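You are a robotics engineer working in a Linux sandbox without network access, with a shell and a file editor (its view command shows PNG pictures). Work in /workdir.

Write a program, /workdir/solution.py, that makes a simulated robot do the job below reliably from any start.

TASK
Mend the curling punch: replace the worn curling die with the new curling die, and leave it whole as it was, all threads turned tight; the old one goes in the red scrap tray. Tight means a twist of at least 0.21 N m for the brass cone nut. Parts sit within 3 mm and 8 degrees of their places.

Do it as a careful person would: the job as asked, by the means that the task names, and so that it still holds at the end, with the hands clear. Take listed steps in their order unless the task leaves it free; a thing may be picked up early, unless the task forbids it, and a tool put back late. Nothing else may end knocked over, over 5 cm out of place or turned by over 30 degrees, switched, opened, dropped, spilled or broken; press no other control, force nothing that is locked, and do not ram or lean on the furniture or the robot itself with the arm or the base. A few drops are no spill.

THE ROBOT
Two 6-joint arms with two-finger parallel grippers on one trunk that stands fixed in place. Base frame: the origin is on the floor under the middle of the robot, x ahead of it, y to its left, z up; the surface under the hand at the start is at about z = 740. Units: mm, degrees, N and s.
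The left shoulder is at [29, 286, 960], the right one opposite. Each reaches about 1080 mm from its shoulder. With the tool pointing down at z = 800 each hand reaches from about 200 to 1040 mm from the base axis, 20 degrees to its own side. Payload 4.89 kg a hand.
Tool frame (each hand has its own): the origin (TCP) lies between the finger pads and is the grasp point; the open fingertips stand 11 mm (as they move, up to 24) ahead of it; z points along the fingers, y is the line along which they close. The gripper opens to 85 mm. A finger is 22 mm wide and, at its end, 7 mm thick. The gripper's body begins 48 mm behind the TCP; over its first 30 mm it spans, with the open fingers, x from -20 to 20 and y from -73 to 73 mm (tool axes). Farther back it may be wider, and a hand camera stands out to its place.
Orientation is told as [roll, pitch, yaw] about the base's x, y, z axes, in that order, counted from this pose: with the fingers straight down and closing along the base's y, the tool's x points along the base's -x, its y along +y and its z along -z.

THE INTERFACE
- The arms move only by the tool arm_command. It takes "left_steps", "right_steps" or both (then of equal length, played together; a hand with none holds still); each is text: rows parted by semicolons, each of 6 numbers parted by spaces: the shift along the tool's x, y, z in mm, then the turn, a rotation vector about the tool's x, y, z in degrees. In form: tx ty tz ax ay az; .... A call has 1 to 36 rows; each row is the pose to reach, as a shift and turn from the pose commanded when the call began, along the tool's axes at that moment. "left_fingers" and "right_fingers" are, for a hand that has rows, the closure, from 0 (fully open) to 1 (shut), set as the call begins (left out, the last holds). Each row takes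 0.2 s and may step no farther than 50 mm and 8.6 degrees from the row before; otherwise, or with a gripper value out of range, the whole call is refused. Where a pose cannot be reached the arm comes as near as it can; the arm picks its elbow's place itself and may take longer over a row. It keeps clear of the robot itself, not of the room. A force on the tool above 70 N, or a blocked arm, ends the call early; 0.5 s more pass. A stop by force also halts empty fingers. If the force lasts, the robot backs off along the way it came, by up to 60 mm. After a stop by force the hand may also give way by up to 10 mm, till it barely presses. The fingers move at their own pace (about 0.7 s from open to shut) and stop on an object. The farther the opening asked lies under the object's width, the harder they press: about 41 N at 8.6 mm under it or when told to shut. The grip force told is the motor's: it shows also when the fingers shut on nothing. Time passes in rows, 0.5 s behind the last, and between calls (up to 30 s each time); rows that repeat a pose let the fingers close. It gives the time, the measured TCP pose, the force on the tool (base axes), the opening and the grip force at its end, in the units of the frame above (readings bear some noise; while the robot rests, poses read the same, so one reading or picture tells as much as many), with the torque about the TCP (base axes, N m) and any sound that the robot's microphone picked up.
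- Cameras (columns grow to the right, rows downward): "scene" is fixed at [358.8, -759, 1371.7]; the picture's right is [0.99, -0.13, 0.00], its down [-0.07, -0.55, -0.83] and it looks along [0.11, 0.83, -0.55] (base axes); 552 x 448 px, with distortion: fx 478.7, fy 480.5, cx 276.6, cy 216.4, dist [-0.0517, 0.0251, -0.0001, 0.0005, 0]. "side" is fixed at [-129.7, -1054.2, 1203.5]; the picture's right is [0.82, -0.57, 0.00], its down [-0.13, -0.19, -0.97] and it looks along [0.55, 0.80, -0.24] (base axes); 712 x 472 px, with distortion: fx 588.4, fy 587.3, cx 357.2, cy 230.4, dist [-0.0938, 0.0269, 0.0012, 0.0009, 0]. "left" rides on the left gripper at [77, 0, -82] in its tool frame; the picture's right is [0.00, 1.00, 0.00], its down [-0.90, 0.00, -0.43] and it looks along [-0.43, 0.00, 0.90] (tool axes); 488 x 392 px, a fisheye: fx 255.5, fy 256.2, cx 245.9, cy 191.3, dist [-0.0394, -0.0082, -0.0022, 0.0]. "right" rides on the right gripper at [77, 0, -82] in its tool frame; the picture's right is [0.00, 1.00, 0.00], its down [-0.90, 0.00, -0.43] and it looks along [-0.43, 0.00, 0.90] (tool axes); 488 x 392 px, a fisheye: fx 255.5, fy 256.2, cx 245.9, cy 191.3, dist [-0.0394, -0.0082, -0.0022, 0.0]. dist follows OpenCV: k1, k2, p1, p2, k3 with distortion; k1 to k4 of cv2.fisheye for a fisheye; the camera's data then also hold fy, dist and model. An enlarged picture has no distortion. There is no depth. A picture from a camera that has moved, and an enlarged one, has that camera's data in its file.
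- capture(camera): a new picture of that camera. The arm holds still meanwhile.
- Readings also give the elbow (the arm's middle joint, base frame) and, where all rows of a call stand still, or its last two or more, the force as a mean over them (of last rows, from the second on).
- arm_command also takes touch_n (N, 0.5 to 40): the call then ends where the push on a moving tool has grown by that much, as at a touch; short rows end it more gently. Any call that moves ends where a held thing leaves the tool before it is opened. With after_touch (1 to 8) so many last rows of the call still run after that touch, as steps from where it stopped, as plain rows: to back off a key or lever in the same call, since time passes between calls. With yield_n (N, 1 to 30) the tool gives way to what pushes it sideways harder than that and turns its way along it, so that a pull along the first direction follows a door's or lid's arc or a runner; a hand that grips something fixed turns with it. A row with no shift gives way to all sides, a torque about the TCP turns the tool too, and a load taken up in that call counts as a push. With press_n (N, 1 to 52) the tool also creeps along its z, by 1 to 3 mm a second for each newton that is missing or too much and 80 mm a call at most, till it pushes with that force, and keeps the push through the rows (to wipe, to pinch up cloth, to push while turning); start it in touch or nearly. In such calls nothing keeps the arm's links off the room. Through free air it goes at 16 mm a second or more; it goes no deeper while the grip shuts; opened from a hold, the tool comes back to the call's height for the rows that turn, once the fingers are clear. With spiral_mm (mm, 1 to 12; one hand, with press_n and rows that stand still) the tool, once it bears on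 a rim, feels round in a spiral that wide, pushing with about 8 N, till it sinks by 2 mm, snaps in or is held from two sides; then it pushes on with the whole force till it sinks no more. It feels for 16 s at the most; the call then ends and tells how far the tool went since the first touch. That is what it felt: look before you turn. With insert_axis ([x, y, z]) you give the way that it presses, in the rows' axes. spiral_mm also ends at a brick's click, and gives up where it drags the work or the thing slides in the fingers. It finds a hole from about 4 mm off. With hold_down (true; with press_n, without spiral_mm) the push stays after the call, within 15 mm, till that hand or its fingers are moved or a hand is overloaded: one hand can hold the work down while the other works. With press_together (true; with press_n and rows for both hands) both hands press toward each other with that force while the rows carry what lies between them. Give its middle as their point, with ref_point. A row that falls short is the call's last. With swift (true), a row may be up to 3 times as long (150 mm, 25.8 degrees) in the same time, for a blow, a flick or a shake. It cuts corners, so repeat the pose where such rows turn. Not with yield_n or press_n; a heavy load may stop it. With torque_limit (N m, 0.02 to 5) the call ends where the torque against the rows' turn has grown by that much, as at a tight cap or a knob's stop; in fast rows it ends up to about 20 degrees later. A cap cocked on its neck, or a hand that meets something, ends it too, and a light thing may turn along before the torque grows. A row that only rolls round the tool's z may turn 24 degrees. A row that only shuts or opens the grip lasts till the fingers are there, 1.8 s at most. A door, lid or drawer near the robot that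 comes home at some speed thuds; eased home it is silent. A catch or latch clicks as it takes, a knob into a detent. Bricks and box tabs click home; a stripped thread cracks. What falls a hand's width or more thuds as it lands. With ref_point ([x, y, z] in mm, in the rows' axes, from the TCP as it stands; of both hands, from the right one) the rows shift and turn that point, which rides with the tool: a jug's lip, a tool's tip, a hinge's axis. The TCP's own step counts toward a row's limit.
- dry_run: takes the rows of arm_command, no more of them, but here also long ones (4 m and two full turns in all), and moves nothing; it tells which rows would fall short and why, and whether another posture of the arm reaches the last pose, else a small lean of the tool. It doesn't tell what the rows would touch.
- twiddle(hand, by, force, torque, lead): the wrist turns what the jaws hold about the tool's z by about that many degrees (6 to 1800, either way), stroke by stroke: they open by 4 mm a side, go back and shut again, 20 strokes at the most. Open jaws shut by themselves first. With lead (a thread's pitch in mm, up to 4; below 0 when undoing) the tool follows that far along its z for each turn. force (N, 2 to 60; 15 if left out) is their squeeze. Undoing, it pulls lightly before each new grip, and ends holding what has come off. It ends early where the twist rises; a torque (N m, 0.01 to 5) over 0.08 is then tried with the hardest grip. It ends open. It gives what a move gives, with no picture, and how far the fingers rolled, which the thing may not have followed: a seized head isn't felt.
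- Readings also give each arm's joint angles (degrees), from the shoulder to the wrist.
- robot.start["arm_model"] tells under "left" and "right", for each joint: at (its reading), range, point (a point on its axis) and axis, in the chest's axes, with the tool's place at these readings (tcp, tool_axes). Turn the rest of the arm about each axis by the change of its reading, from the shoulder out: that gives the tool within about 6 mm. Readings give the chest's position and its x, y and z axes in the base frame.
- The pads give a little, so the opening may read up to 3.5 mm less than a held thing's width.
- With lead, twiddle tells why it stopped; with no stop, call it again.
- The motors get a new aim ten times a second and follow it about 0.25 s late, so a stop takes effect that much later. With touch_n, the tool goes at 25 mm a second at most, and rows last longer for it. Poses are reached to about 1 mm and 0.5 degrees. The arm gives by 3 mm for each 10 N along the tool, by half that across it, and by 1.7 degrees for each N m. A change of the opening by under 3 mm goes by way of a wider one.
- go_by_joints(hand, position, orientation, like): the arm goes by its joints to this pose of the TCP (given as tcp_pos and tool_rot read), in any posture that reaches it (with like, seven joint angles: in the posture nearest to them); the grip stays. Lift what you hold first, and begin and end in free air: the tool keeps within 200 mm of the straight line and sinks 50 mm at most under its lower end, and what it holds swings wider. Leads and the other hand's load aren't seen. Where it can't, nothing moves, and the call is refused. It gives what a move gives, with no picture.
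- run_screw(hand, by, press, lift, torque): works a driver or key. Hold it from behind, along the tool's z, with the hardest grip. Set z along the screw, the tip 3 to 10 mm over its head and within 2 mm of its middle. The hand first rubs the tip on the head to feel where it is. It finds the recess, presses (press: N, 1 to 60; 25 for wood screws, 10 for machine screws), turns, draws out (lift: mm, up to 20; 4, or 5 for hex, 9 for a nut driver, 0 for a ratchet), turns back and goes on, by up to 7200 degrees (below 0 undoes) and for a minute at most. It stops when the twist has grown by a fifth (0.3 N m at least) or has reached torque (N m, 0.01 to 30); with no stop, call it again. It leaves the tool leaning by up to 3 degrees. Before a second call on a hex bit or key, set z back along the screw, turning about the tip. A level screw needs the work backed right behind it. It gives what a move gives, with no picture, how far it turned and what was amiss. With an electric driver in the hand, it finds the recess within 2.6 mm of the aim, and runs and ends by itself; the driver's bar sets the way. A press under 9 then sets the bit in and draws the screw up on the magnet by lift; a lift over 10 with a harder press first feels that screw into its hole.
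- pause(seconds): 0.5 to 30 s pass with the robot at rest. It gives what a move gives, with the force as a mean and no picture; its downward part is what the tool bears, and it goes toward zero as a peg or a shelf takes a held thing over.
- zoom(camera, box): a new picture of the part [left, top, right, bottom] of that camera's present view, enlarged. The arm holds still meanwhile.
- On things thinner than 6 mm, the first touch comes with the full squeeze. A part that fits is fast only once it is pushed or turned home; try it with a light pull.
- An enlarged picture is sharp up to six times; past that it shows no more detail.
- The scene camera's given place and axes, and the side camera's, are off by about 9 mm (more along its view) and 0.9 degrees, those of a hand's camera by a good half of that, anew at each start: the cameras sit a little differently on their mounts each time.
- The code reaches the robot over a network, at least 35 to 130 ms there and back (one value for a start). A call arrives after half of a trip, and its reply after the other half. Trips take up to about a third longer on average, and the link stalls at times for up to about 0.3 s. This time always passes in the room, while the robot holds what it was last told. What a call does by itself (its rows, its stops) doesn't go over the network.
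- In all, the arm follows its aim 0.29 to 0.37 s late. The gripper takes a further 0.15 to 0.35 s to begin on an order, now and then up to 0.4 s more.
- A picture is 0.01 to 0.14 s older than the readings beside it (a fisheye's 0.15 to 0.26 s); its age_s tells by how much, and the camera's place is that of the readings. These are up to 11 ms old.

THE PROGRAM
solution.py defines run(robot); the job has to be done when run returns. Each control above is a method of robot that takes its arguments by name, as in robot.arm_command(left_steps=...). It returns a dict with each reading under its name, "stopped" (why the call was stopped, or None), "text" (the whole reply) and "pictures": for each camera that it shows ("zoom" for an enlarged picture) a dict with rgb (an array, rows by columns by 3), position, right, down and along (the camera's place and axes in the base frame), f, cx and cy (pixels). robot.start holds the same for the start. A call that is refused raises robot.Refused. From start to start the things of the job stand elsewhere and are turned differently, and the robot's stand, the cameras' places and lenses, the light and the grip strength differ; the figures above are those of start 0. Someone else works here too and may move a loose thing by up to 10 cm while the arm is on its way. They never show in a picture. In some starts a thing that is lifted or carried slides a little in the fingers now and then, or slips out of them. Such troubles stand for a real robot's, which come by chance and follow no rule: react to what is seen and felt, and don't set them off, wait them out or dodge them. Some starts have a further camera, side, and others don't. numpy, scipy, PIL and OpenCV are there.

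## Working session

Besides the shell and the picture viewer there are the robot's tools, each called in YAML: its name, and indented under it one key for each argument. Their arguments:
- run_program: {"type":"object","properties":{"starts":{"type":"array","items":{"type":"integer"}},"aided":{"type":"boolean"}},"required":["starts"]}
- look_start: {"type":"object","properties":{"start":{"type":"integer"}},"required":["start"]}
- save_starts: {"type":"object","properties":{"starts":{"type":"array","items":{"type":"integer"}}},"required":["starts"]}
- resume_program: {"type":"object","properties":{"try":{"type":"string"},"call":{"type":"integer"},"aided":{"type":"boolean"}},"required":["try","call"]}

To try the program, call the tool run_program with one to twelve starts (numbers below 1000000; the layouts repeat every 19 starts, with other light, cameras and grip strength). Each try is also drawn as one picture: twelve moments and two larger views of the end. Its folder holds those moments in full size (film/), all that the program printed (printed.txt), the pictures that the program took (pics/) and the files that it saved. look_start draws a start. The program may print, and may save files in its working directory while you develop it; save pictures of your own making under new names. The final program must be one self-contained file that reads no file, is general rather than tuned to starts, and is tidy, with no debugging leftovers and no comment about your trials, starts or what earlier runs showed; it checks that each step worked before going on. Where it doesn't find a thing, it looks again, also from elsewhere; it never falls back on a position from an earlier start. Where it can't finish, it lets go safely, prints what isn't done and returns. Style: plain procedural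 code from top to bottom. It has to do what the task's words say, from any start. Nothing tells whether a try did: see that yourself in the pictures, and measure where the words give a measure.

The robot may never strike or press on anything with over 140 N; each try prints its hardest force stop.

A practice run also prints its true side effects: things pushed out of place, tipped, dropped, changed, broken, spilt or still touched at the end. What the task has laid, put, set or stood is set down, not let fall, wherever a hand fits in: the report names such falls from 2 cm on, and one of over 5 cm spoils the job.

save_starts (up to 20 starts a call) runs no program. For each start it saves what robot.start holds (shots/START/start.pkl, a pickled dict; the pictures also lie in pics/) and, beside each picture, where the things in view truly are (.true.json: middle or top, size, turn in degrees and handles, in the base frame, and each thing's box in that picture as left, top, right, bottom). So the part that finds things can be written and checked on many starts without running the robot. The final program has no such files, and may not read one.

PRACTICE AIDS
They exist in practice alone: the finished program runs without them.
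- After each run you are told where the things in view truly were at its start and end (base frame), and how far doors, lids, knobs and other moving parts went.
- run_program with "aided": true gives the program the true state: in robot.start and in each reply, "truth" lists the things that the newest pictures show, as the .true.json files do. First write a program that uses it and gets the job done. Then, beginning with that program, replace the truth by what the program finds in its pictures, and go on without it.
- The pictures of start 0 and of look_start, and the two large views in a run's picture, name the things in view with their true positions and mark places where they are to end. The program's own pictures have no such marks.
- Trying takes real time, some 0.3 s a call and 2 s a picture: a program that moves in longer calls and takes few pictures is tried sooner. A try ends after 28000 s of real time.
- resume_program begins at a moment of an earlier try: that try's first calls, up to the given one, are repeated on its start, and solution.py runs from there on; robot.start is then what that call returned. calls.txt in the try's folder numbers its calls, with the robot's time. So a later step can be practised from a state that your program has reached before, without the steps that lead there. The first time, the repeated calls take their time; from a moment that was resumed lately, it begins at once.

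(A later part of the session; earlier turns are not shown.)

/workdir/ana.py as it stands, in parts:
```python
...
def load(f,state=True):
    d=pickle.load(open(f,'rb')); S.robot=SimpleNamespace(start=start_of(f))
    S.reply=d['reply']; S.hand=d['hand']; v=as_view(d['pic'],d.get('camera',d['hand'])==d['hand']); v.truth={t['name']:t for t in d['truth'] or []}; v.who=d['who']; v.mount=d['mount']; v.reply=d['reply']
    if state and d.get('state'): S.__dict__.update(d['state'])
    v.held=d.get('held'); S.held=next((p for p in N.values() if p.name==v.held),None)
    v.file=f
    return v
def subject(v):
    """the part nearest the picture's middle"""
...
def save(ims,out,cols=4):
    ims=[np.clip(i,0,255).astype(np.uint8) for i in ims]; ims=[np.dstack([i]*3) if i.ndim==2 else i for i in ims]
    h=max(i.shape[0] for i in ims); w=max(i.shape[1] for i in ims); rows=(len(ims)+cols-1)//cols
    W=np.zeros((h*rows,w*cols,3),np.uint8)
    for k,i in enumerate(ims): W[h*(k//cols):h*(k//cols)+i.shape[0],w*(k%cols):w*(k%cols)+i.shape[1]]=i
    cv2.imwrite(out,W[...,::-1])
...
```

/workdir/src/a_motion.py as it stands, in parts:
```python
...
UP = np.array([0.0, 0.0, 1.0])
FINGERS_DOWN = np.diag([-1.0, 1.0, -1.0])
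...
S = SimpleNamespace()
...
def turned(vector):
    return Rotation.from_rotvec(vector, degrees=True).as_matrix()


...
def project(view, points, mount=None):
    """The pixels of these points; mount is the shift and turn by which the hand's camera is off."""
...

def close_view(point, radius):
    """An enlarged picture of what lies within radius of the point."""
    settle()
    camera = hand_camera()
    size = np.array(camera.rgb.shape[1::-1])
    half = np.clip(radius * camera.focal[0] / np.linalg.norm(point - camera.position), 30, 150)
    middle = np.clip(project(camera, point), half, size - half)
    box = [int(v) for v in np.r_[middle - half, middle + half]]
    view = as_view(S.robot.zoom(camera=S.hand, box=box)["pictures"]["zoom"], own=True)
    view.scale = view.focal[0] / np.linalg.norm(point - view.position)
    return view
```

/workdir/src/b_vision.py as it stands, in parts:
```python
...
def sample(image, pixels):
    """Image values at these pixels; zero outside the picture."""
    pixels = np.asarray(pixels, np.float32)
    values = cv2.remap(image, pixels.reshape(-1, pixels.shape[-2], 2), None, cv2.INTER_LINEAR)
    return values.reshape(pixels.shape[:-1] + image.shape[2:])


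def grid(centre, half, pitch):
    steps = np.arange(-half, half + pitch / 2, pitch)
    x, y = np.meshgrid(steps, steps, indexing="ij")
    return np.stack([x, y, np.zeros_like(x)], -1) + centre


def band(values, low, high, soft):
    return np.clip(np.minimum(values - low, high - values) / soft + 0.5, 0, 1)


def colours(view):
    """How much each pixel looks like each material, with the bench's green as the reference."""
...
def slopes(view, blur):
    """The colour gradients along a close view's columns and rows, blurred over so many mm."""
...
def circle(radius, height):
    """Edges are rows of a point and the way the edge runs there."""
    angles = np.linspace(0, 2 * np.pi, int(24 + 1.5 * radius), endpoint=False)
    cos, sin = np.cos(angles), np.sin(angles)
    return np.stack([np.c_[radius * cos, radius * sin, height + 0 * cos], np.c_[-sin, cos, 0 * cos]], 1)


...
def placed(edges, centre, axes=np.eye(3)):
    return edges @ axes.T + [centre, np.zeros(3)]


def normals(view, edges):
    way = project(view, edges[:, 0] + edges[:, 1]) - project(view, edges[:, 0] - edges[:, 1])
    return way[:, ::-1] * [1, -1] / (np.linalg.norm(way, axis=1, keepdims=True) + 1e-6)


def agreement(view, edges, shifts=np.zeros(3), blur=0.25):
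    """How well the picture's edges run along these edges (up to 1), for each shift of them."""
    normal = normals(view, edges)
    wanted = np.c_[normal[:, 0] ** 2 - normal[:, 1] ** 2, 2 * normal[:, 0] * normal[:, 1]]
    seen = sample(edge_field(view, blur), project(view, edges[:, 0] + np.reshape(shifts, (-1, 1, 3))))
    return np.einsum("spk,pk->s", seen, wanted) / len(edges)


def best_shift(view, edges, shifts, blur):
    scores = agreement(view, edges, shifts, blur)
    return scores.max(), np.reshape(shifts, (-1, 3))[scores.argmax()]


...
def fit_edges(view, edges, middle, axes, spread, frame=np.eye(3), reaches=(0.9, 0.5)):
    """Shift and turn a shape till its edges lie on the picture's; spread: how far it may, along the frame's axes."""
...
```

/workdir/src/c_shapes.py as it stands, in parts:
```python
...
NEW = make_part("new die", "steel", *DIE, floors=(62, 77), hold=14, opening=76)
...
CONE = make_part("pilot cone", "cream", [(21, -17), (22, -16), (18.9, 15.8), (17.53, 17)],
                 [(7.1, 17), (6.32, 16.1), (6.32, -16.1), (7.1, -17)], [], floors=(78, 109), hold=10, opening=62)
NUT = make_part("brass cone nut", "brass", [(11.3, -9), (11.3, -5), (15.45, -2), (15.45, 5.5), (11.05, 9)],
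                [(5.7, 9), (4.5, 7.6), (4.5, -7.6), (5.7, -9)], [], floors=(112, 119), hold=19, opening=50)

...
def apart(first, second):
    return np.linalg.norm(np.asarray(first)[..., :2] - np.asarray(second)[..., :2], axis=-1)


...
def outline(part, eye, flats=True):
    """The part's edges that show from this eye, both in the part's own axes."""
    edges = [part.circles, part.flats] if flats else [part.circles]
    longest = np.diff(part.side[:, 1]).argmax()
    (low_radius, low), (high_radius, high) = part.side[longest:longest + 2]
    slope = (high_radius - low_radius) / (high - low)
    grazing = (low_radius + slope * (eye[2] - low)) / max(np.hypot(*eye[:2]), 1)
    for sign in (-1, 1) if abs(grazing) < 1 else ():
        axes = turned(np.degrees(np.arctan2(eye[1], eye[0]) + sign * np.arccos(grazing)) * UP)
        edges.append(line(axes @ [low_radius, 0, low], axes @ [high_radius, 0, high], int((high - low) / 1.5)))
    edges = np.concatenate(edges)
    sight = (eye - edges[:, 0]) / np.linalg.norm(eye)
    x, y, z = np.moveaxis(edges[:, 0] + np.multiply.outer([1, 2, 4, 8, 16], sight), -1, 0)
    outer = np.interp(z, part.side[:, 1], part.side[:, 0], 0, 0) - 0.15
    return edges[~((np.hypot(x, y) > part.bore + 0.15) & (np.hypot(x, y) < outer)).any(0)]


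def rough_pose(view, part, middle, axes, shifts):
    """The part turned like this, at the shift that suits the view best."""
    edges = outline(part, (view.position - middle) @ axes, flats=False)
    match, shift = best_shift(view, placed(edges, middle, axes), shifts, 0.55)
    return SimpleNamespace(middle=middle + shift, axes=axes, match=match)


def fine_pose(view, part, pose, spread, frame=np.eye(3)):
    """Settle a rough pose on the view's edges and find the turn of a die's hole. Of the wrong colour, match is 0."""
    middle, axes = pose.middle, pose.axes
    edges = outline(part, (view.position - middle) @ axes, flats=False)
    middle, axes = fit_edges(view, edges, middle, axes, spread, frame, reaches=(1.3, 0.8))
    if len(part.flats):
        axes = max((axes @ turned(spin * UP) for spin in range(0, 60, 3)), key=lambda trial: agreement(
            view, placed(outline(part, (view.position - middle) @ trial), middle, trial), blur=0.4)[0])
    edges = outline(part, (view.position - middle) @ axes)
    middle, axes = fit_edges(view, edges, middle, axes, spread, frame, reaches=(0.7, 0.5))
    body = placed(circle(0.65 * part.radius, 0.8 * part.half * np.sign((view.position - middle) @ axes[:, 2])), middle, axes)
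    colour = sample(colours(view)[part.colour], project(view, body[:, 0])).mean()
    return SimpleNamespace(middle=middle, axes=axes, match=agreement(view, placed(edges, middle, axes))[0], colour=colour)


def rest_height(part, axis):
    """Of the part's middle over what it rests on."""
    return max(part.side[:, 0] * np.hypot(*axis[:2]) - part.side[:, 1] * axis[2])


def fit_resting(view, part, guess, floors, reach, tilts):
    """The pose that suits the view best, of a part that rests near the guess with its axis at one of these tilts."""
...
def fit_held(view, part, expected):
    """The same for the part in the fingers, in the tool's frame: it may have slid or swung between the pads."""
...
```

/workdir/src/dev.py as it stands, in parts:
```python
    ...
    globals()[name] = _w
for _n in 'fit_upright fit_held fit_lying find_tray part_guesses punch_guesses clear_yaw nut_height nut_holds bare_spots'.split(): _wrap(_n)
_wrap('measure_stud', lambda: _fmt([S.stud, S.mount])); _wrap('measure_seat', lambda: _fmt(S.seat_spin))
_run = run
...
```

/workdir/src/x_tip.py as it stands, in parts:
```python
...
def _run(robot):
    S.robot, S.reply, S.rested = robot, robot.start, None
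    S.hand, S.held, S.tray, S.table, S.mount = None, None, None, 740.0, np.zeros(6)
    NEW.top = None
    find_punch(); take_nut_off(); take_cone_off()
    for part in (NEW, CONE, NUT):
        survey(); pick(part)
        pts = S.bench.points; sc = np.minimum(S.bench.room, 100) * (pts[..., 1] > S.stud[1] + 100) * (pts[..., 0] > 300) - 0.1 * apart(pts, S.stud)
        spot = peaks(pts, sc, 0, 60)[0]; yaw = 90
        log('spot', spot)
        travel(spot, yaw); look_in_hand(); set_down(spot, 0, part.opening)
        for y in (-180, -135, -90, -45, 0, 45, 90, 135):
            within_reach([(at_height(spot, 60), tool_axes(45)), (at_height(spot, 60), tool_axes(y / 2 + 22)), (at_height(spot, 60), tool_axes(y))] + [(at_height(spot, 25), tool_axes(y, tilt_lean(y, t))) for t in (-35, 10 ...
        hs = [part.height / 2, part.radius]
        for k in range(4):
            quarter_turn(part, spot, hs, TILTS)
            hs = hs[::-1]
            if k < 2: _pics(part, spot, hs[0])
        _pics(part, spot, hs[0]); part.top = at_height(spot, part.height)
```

View /workdir/pics/m.png

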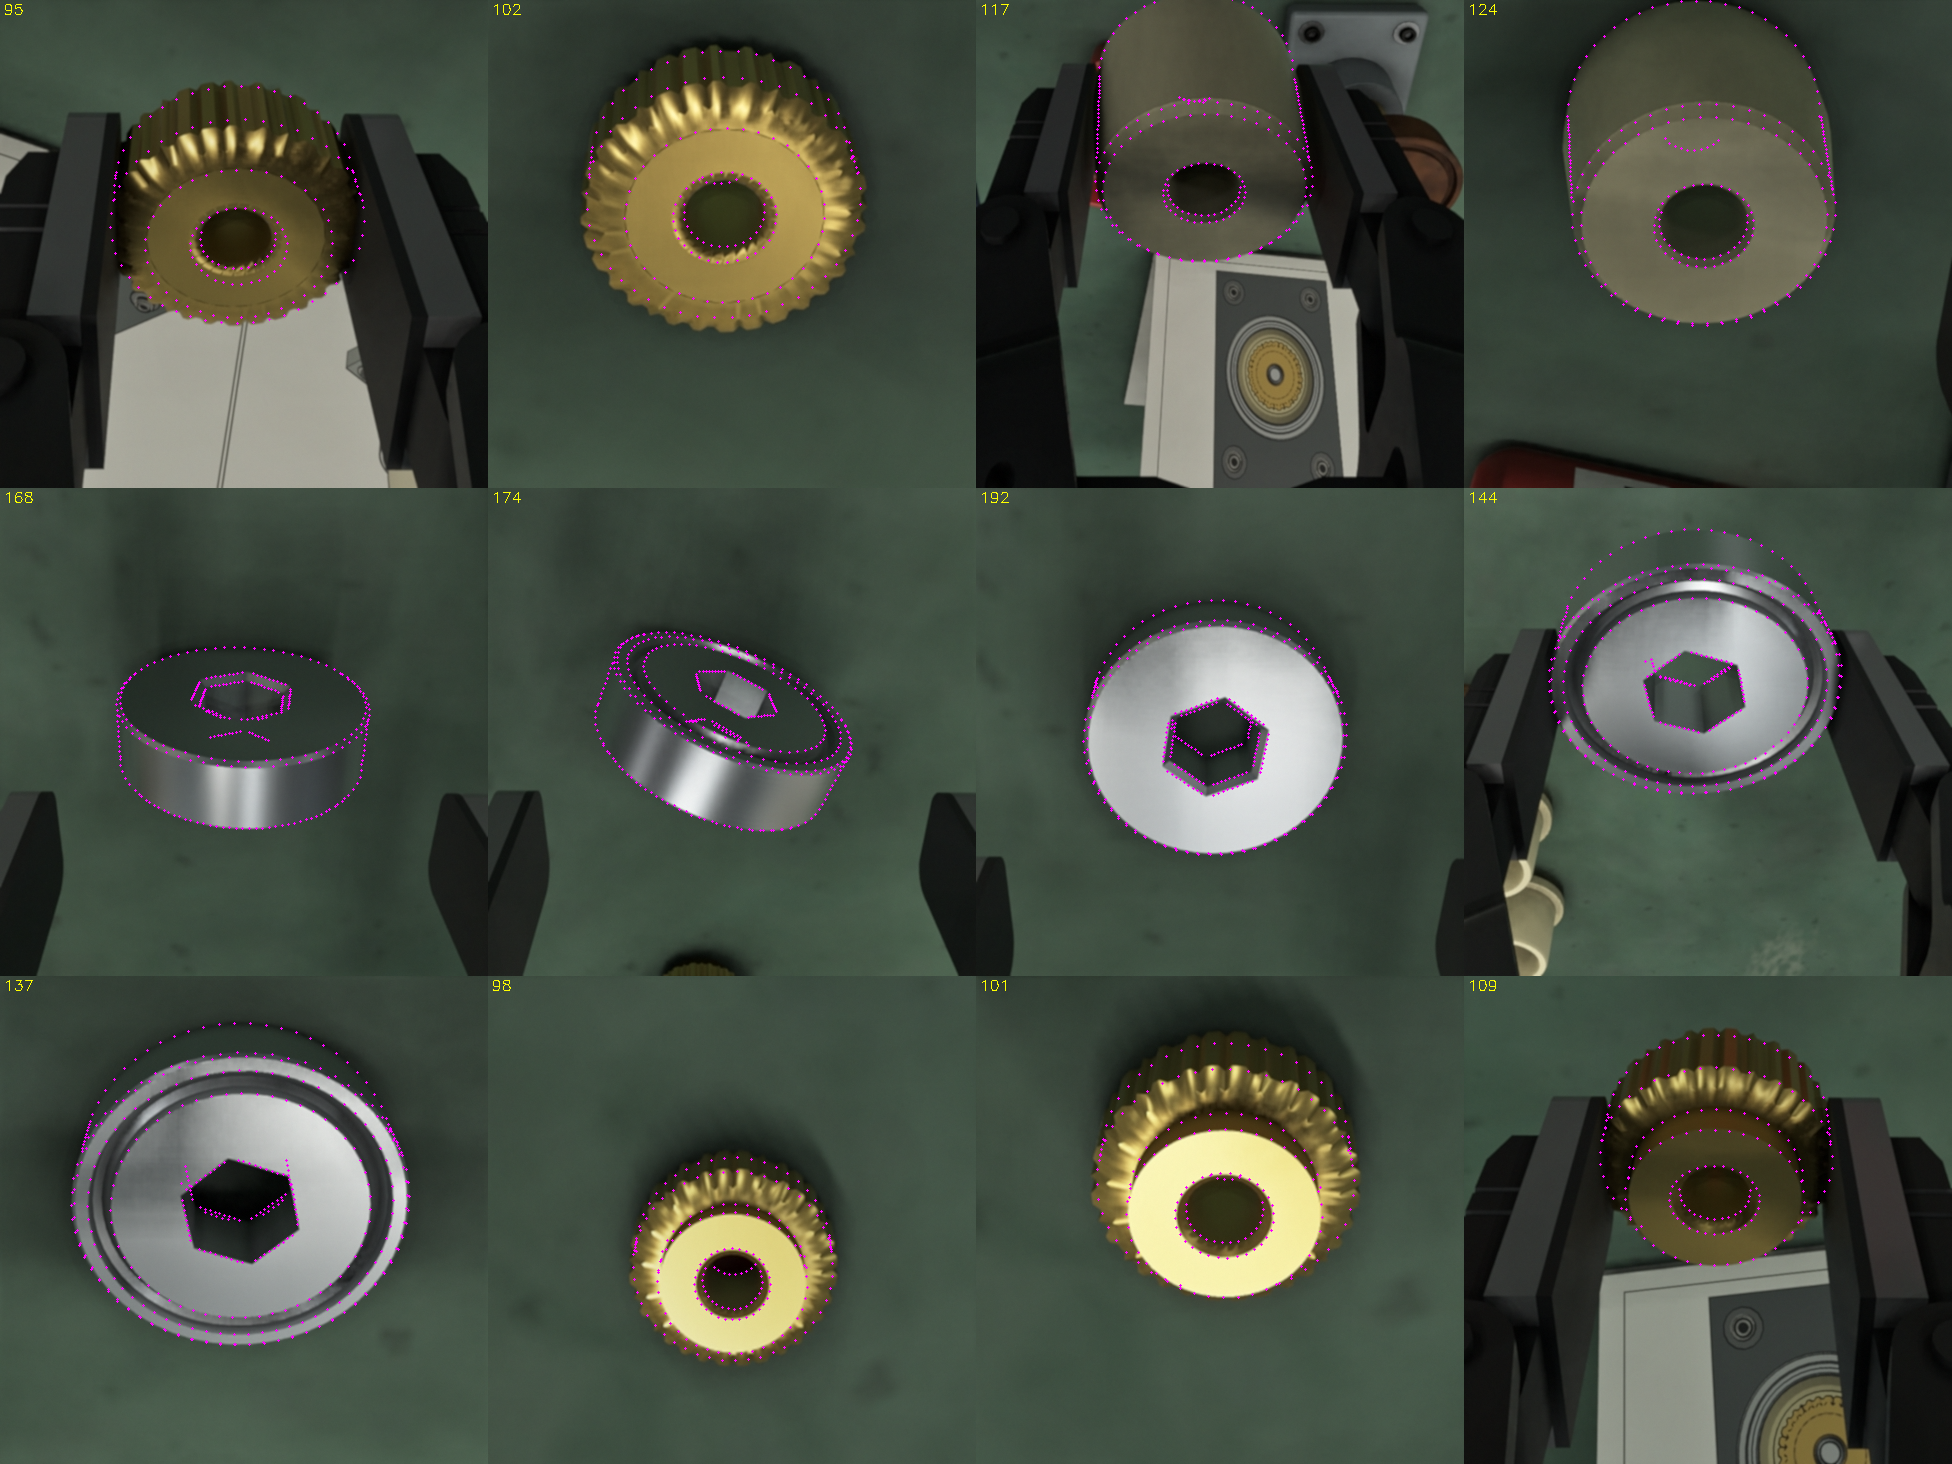

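```bash
cd /workdir && sed -i 's/np.multiply.outer(\[1, 2, 4, 8, 16\], sight)/np.multiply.outer(np.geomspace(1, 30, 14), sight)/' src/c_shapes.py && cat > t12.py <<'E'
from ana import *
import matplotlib; matplotlib.use('Agg')
E
python3 -c "import matplotlib" 2>&1; cat > t12.py <<'E'
# score maps over (r,z) for near and far arcs
from ana import *
P={'nut':NUT,'cone':CONE,'die':NEW}[sys.argv[1]]
R=np.arange(3,P.radius+2,0.1); Z=np.arange(-P.half-1,P.half+1.01,0.2)
acc={}
for f in sorted(glob.glob('runs/01[3-9]*/v*.pkl')):
    v=load(f)
    if v.model or not ('look_at' in v.who or v.who==['close_view'] or 'look_in_hand' in v.who or 'nut_height' in v.who): continue
    p,t=subject(v)
    if p is not P or t['tilt']%180>1 or v.held: continue
    c=np.array(t['centre']); s=1 if t['tilt']<90 else -1
    if abs(c[2]-740-P.half)>0.6: continue
    c[2]=S.table+P.half
    ax=np.eye(3) if s>0 else turned([0,180,0])
    e=np.concatenate([circle(5.7,9*s),circle(11.05 if s>0 else 11.3,9*s)]) if P is NUT else P.circles[P.circles[:,0,2]*s>P.half-.1]
    m,sh=best_shift(v,placed(e,c,ax),grid(np.zeros(3),1.5,0.25),0.25)
    c,_=fit_edges(v,e,c+sh,ax,[1,1,.01,.01,.01,.01],reaches=(0.5,0.4))
    eye=v.position-c; a0=np.arctan2(eye[1],eye[0])
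    for k,(name,angs) in enumerate((('near',np.linspace(-.7,.7,30)),('side',np.r_[np.linspace(1.2,1.9,15),np.linspace(-1.9,-1.2,15)]),('far',np.pi+np.linspace(-.7,.7,30)))):
        a=a0+angs; d=np.c_[np.cos(a),np.sin(a),0*a]; tang=np.c_[-np.sin(a),np.cos(a),0*a]
        n=normals(v,np.stack([c+12*d,tang],1))
        pts=c+R[None,:,None,None]*d+(s*Z)[:,None,None,None]*UP
        gx,gy=(sample(sl,project(v,pts)) for sl in slopes(v,0.15))
        g=np.linalg.norm((gx*n[:,:1]+gy*n[:,1:]).mean(2),axis=-1)
        acc.setdefault((s,k),[]).append(g/(g+0.15))
ims=[]
for s in (1,-1):
    if (s,0) in acc:
        print(s,len(acc[s,0]))
        im=np.dstack([np.mean(acc[s,k],0) for k in range(3)])[::-1]; im=cv2.resize((im**2*400).astype(np.float32),None,fx=5,fy=10,interpolation=cv2.INTER_LINEAR); im=np.clip(im,0,255).astype(np.uint8)
        for r in range(4,int(R[-1])+1,1):
            for z in range(-int(P.half),int(P.half)+1,1): cv2.circle(im,(int((r-3)*50+2),int((Z[-1]-z)*50+5)),3 if z%5==0 and r%5==0 else 1,(255,255,255),-1)
        ims.append(im)
save(ims,'pics/m.png',2)
E
python3 t12.py nut
```

```text
Traceback (most recent call last):
  File "<string>", line 1, in <module>
    import matplotlib
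ModuleNotFoundError: No module named 'matplotlib'
1 50
-1 2
```

View /workdir/pics/m.png

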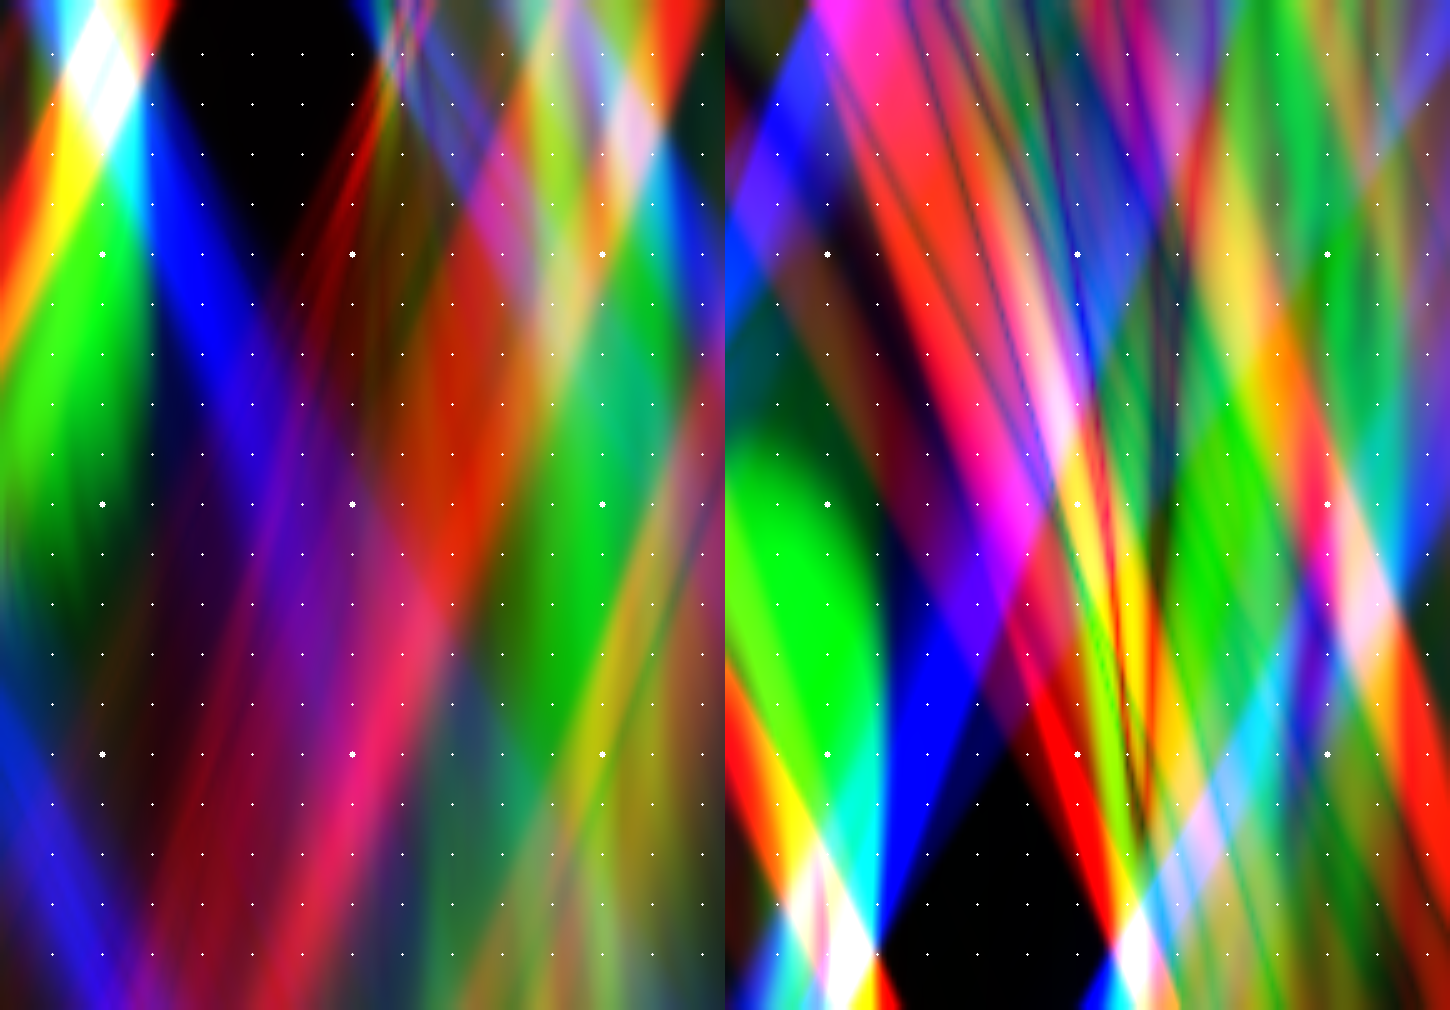

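```bash
cd /workdir && sed -i 's/\[(11.3, -9), (11.3, -5), (15.45, -2), (15.45, 5.5), (11.05, 9)\]/[(11.1, -9), (11.1, -3), (15.5, -1.9), (15.5, 7.5), (11, 9)]/; s/\[(5.7, 9), (4.5, 7.6), (4.5, -7.6), (5.7, -9)\]/[(5.6, 9), (4.5, 7.8), (4.5, -7.8), (5.6, -9)]/' src/c_shapes.py && cat > t13.py <<'E'
# whole-dataset check: held and resting fits against the truth
from ana import *
from collections import defaultdict
pat=sys.argv[1]; only=sys.argv[2] if len(sys.argv)>2 else ''
res=defaultdict(list)
for f in sorted(glob.glob('runs/%s/v*.pkl'%pat)):
    v=load(f)
    if v.model or 'measure_stud' in v.who or 'measure_seat' in v.who: continue
    p,t=subject(v)
    if p is None or only not in p.name: continue
    c=np.array(t['centre'])
    if v.held:
        if 20<t['tilt']<160: continue
        r=fit_held(v,p,SimpleNamespace(middle=np.array([0,0,p.hold]),axes=FINGERS_DOWN if t['tilt']<90 else np.eye(3)))
        e=v.tool[0]+v.tool[1]@r.middle-c; ax=v.tool[1]@r.axes
        res[p.name,'held'].append([*(e@v.tool[1]),np.degrees(ax[:,2]@v.tool[1][:,0]),r.match,r.colour])
        if abs(res[p.name,'held'][-1][3])>2.5+t['tilt'] or np.abs(e).max()>1.6: print(f,p.name,t['tilt'],np.array(res[p.name,'held'][-1]))
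    else:
        on=apart(c,S.stud)<10
        fl=[c[2]-740-p.half] if t['tilt']%180<3 else [0]
        rs=[fit_resting(v,p,c+[3,-2,0],fl,8,[tl]) for tl in (0,180)+(() if on or t['tilt']==0 else (90,))]
        k=0 if t['tilt']<45 else 1 if t['tilt']>135 else 2; r=rs[k]; other=max(x.match for x in rs if x is not r)
        res[p.name,'punch' if on else ['up','flipped','lying'][k]].append([*(r.middle-c),r.match,r.match-other,r.colour])
        if r.match-other<0.05 or apart(r.middle,c)>1.6: print(f,p.name,t['tilt'],np.array(res[p.name,'punch' if on else ['up','flipped','lying'][k]][-1]))
for k,a in sorted(res.items()):
    a=np.array(a); print(k,len(a),'\n  mean',a.mean(0),'sd',a.std(0),'\n  min',a.min(0),'max',a.max(0))
E
time python3 t13.py '01[345]*' nut
```

```text
runs/013_start1/v230.pkl brass cone nut 0 [-1.68  0.19  1.35 -0.49  0.44  0.91]
runs/013_start1/v236.pkl brass cone nut 0 [-0.93  0.72  2.08 -1.44  0.42  0.92]
runs/013_start1/v260.pkl brass cone nut 0 [-1.69 -0.05  2.26  0.02  0.42  0.9 ]
runs/013_start1/v284.pkl brass cone nut 0 [-1.16  0.28  1.73 -0.39  0.43  0.86]
runs/013_start3/v279.pkl brass cone nut 0 [ 0.11 -0.07 -0.6   0.6   0.05  1.  ]
runs/013_start3/v298.pkl brass cone nut 0 [-0.04 -0.   -0.6   0.56  0.03  1.  ]
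runs/014_start1/v096.pkl brass cone nut 0 [ 1.85 -0.07 -2.25 -1.72  0.51  0.75]
runs/014_start1/v103.pkl brass cone nut 0 [ 0.26 -0.    0.63  0.54  0.04  1.  ]
runs/015_start19/v277.pkl brass cone nut 0 [ 0.26 -0.04 -0.05  0.58  0.    0.73]
runs/015_start19/v296.pkl brass cone nut 0 [-0.36  0.02 -0.05  0.54  0.03  0.88]
runs/015_start20/v096.pkl brass cone nut 0 [ 2.13  0.53 -2.24 -1.56  0.52  0.75]
runs/015_start20/v294.pkl brass cone nut 0 [-0.05  0.16  0.03  0.57  0.04  1.  ]
runs/015_start21/v294.pkl brass cone nut 0 [ 0.19 -0.45  0.05  0.56  0.03  1.  ]
runs/015_start22/v103.pkl brass cone nut 0 [ 0.78  0.29 -0.09  0.52  0.05  1.  ]
runs/015_start22/v275.pkl brass cone nut 0 [-0.21 -0.04 -0.09  0.59  0.04  1.  ]
runs/015_start22/v294.pkl brass cone nut 0 [-0.02  0.04 -0.09  0.56  0.02  1.  ]
runs/015_start23/v105.pkl brass cone nut 0 [ 0.59 -0.3   0.09  0.52  0.02  0.7 ]
runs/015_start23/v111.pkl brass cone nut 0 [ 0.72 -0.4   0.09  0.48  0.04  0.73]
runs/015_start23/v114.pkl brass cone nut 0 [ 0.27 -0.21  0.09  0.47 -0.01  0.84]
runs/015_start24/v273.pkl brass cone nut 0 [-0.22  0.31 -0.57  0.53  0.04  1.  ]
runs/015_start25/v227.pkl brass cone nut 0 [ 0.29  0.36 -0.14  0.4   0.04  1.  ]
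runs/015_start25/v275.pkl brass cone nut 0 [-0.15  0.53 -0.14  0.54  0.02  0.83]
runs/015_start25/v294.pkl brass cone nut 0 [-0.34  0.33 -0.14  0.49  0.01  1.  ]
runs/015_start26/v275.pkl brass cone nut 0 [-0.18  0.46 -0.08  0.54  0.01  1.  ]
runs/015_start26/v294.pkl brass cone nut 0 [-0.24  0.49 -0.08  0.45  0.03  1.  ]
runs/015_start27/v225.pkl brass cone nut 0 [ 0.53 -0.1  -0.19  0.5   0.04  1.  ]
runs/015_start27/v244.pkl brass cone nut 0 [ 0.36  0.2  -0.18  0.4   0.04  1.  ]
runs/015_start27/v292.pkl brass cone nut 0 [-0.2  -0.03 -0.19  0.56  0.03  0.75]
runs/015_start27/v311.pkl brass cone nut 0 [-0.24  0.51 -0.18  0.48  0.03  1.  ]
runs/015_start28/v095.pkl brass cone nut 0 [ 1.58 -0.18 -1.85 -1.82  0.45  0.79]
runs/015_start28/v102.pkl brass cone nut 0 [ 0.07  0.7  -0.03  0.41  0.04  1.  ]
runs/015_start28/v225.pkl brass cone nut 0 [ 0.3   0.28 -0.03  0.36  0.03  1.  ]
runs/015_start28/v229.pkl brass cone nut 0 [ 0.61  0.34 -0.03  0.36  0.02  1.  ]
runs/015_start28/v292.pkl brass cone nut 0 [-0.02  0.21 -0.03  0.46  0.04  1.  ]
runs/015_start29/v096.pkl brass cone nut 0 [ 1.82 -0.21 -1.5  -1.92  0.56  1.  ]
runs/015_start29/v308.pkl brass cone nut 0 [-0.4  -0.18  0.06  0.56  0.03  1.  ]
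('brass cone nut', 'flipped') 2 
  mean [0.17 0.24 0.51 0.65 0.13 0.83] sd [0.06 0.07 0.   0.03 0.02 0.08] 
  min [0.11 0.17 0.51 0.62 0.11 0.75] max [0.23 0.3  0.51 0.68 0.16 0.91]
('brass cone nut', 'held') 39 
  mean [ 0.56  0.05 -0.4  -0.99  0.52  0.89] sd [0.97 0.39 1.13 0.55 0.05 0.1 ] 
  min [-1.69 -0.99 -2.25 -2.11  0.42  0.44] max [2.13 0.82 2.26 0.21 0.67 1.  ]
('brass cone nut', 'punch') 60 
  mean [ 0.03  0.15 -0.05  0.49  0.08  0.98] sd [0.24 0.3  0.24 0.08 0.05 0.09] 
  min [-0.52 -0.86 -0.6   0.34  0.    0.37] max [0.61 0.67 0.24 0.67 0.21 1.  ]
('brass cone nut', 'up') 50 
  mean [ 0.09  0.08 -0.04  0.52  0.09  0.98] sd [0.42 0.34 0.25 0.05 0.05 0.08] 
  min [-0.85 -0.6  -0.6   0.41 -0.01  0.59] max [0.78 0.75 0.63 0.61 0.27 1.  ]
real	1m12.569s
user	1m9.310s
sys	0m4.820s
```

```bash
cd /workdir && cat > t14.py <<'E'
from ana import *
rows=[]
for f in sorted(glob.glob('runs/01[345]*/v*.pkl')):
    v=load(f)
    if v.model or 'measure_stud' in v.who or 'measure_seat' in v.who or v.held: continue
    p,t=subject(v)
    if p is not NUT: continue
    c=np.array(t['centre'])
    if apart(c,S.stud)<10: continue
    rs=[fit_resting(v,p,c+[3,-2,0],[0],8,[tl]) for tl in (0,180)]
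    if t['tilt']>90: rs=rs[::-1]
    es=[placed(outline(p,(v.position-r.middle)@r.axes),r.middle,r.axes) for r in rs]
    a=np.array([[agreement(v,e,blur=b)[0] for b in (.25,.4,.6,.8)] for e in es])
    rows.append([t['tilt'],v.tool[0][2]-740,*a[0],*(a[0]-a[1])])
a=np.array(rows)
for m in (a[:,0]>90,(a[:,0]<90)&(a[:,1]>100),(a[:,0]<90)&(a[:,1]<100)): print(m.sum(),'mean',a[m].mean(0)[2:],'min',a[m].min(0)[2:])
E
python3 t14.py
```

```text
2 mean [0.65 0.72 0.79 0.82 0.13 0.13 0.07 0.02] min [0.62 0.7  0.77 0.81 0.1  0.1  0.06 0.02]
17 mean [0.55 0.66 0.76 0.82 0.07 0.08 0.05 0.03] min [ 0.48  0.56  0.69  0.77  0.01 -0.   -0.01 -0.01]
33 mean [0.5  0.62 0.73 0.8  0.09 0.12 0.11 0.1 ] min [ 0.41  0.54  0.66  0.74 -0.02  0.02  0.03  0.03]
```

```bash
cd /workdir && python3 - <<'E'
p='src/c_shapes.py'; s=open(p).read()
old=s[s.index("    body = placed(circle(0.65"):s.index("def rest_height")]
new='''    seen = placed(edges, middle, axes)
    return SimpleNamespace(middle=middle, axes=axes, match=agreement(view, seen, blur=0.4)[0],
                           colour=standing_out(view, seen, part.colour))


'''
s=s.replace(old,new)
s=s.replace('''def rough_pose''','''def standing_out(view, edges, colour):
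    """How much more of this colour there is just within the shape's rim than just outside it."""
    shape = np.zeros(view.rgb.shape[:2], np.uint8)
    cv2.fillConvexPoly(shape, cv2.convexHull(np.int32(project(view, edges[:, 0]).round())), 1)
    within, outside = (cv2.distanceTransform(side, cv2.DIST_L2, 3) / view.scale for side in (shape, 1 - shape))
    means = [np.average(colours(view)[colour], weights=band(depth, 0.4, 2, 0.2) + 1e-9) for depth in (within, outside)]
    return means[0] - means[1]


def rough_pose''')
open(p,'w').write(s)
E
cat > t14.py <<'E'
from ana import *
from collections import defaultdict
rows=defaultdict(list)
for f in sorted(glob.glob('runs/%s/v*.pkl'%sys.argv[1])):
    v=load(f)
    if v.model or 'measure_stud' in v.who or 'measure_seat' in v.who or v.held: continue
    p,t=subject(v)
    if p is None: continue
    c=np.array(t['centre']); on=apart(c,S.stud)<10
    if p is not NUT and t['tilt']==0 and np.random.rand()<0.6: continue
    fl=[c[2]-740-p.half] if t['tilt']%180<3 else [0]
    rs=[fit_resting(v,p,c+[3,-2,0],fl,8,[tl]) for tl in ((0,180) if t['tilt']%180<3 else (0,180,90))]
    k=0 if t['tilt']<45 else 1 if t['tilt']>135 else 2; r=rs.pop(k); o=max(rs,key=lambda r:r.match)
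    rows[p.name,'punch' if on else ['up','flipped','lying'][k],v.tool[0][2]>860].append([r.match,r.colour,r.match-o.match,r.colour-o.colour])
for k,a in sorted(rows.items()): a=np.array(a); print(k,len(a),'mean',a.mean(0),'min',a.min(0))
E
python3 t14.py '01[345]*'
```

```text
('brass cone nut', 'flipped', np.False_) 1 mean [0.74 0.52 0.16 0.05] min [0.74 0.52 0.16 0.05]
('brass cone nut', 'flipped', np.True_) 1 mean [ 0.7   0.67  0.11 -0.01] min [ 0.7   0.67  0.11 -0.01]
('brass cone nut', 'punch', np.True_) 60 mean [0.6  0.76 0.1  0.52] min [0.41 0.57 0.03 0.39]
('brass cone nut', 'up', np.False_) 33 mean [0.62 0.7  0.12 0.49] min [0.54 0.61 0.03 0.26]
('brass cone nut', 'up', np.True_) 17 mean [0.66 0.75 0.08 0.35] min [0.56 0.69 0.   0.27]
('new die', 'flipped', np.False_) 6 mean [0.87 0.55 0.29 0.01] min [ 0.82  0.51  0.26 -0.01]
('new die', 'flipped', np.True_) 2 mean [0.87 0.59 0.29 0.03] min [ 0.86  0.57  0.28 -0.01]
('new die', 'lying', np.False_) 6 mean [0.72 0.43 0.59 0.43] min [0.67 0.27 0.55 0.32]
('new die', 'lying', np.True_) 2 mean [0.7  0.42 0.6  0.34] min [0.67 0.41 0.58 0.34]
('new die', 'punch', np.True_) 6 mean [ 0.74  0.31  0.15 -0.  ] min [ 0.61  0.25  0.08 -0.01]
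('new die', 'up', np.False_) 15 mean [ 0.9   0.61  0.21 -0.01] min [ 0.84  0.51  0.17 -0.03]
('new die', 'up', np.True_) 10 mean [0.92 0.64 0.17 0.01] min [ 0.89  0.53  0.13 -0.01]
('pilot cone', 'punch', np.True_) 13 mean [0.77 0.91 0.42 0.36] min [0.72 0.77 0.36 0.31]
('pilot cone', 'up', np.False_) 12 mean [0.81 0.77 0.45 0.33] min [0.76 0.62 0.4  0.22]
('pilot cone', 'up', np.True_) 3 mean [0.87 0.84 0.39 0.39] min [0.86 0.8  0.37 0.35]
('worn die', 'punch', np.True_) 10 mean [ 0.73  0.82  0.15 -0.02] min [ 0.64  0.64  0.06 -0.06]
('worn die', 'up', np.False_) 8 mean [ 0.86  0.7   0.21 -0.01] min [ 0.82  0.55  0.18 -0.02]
```

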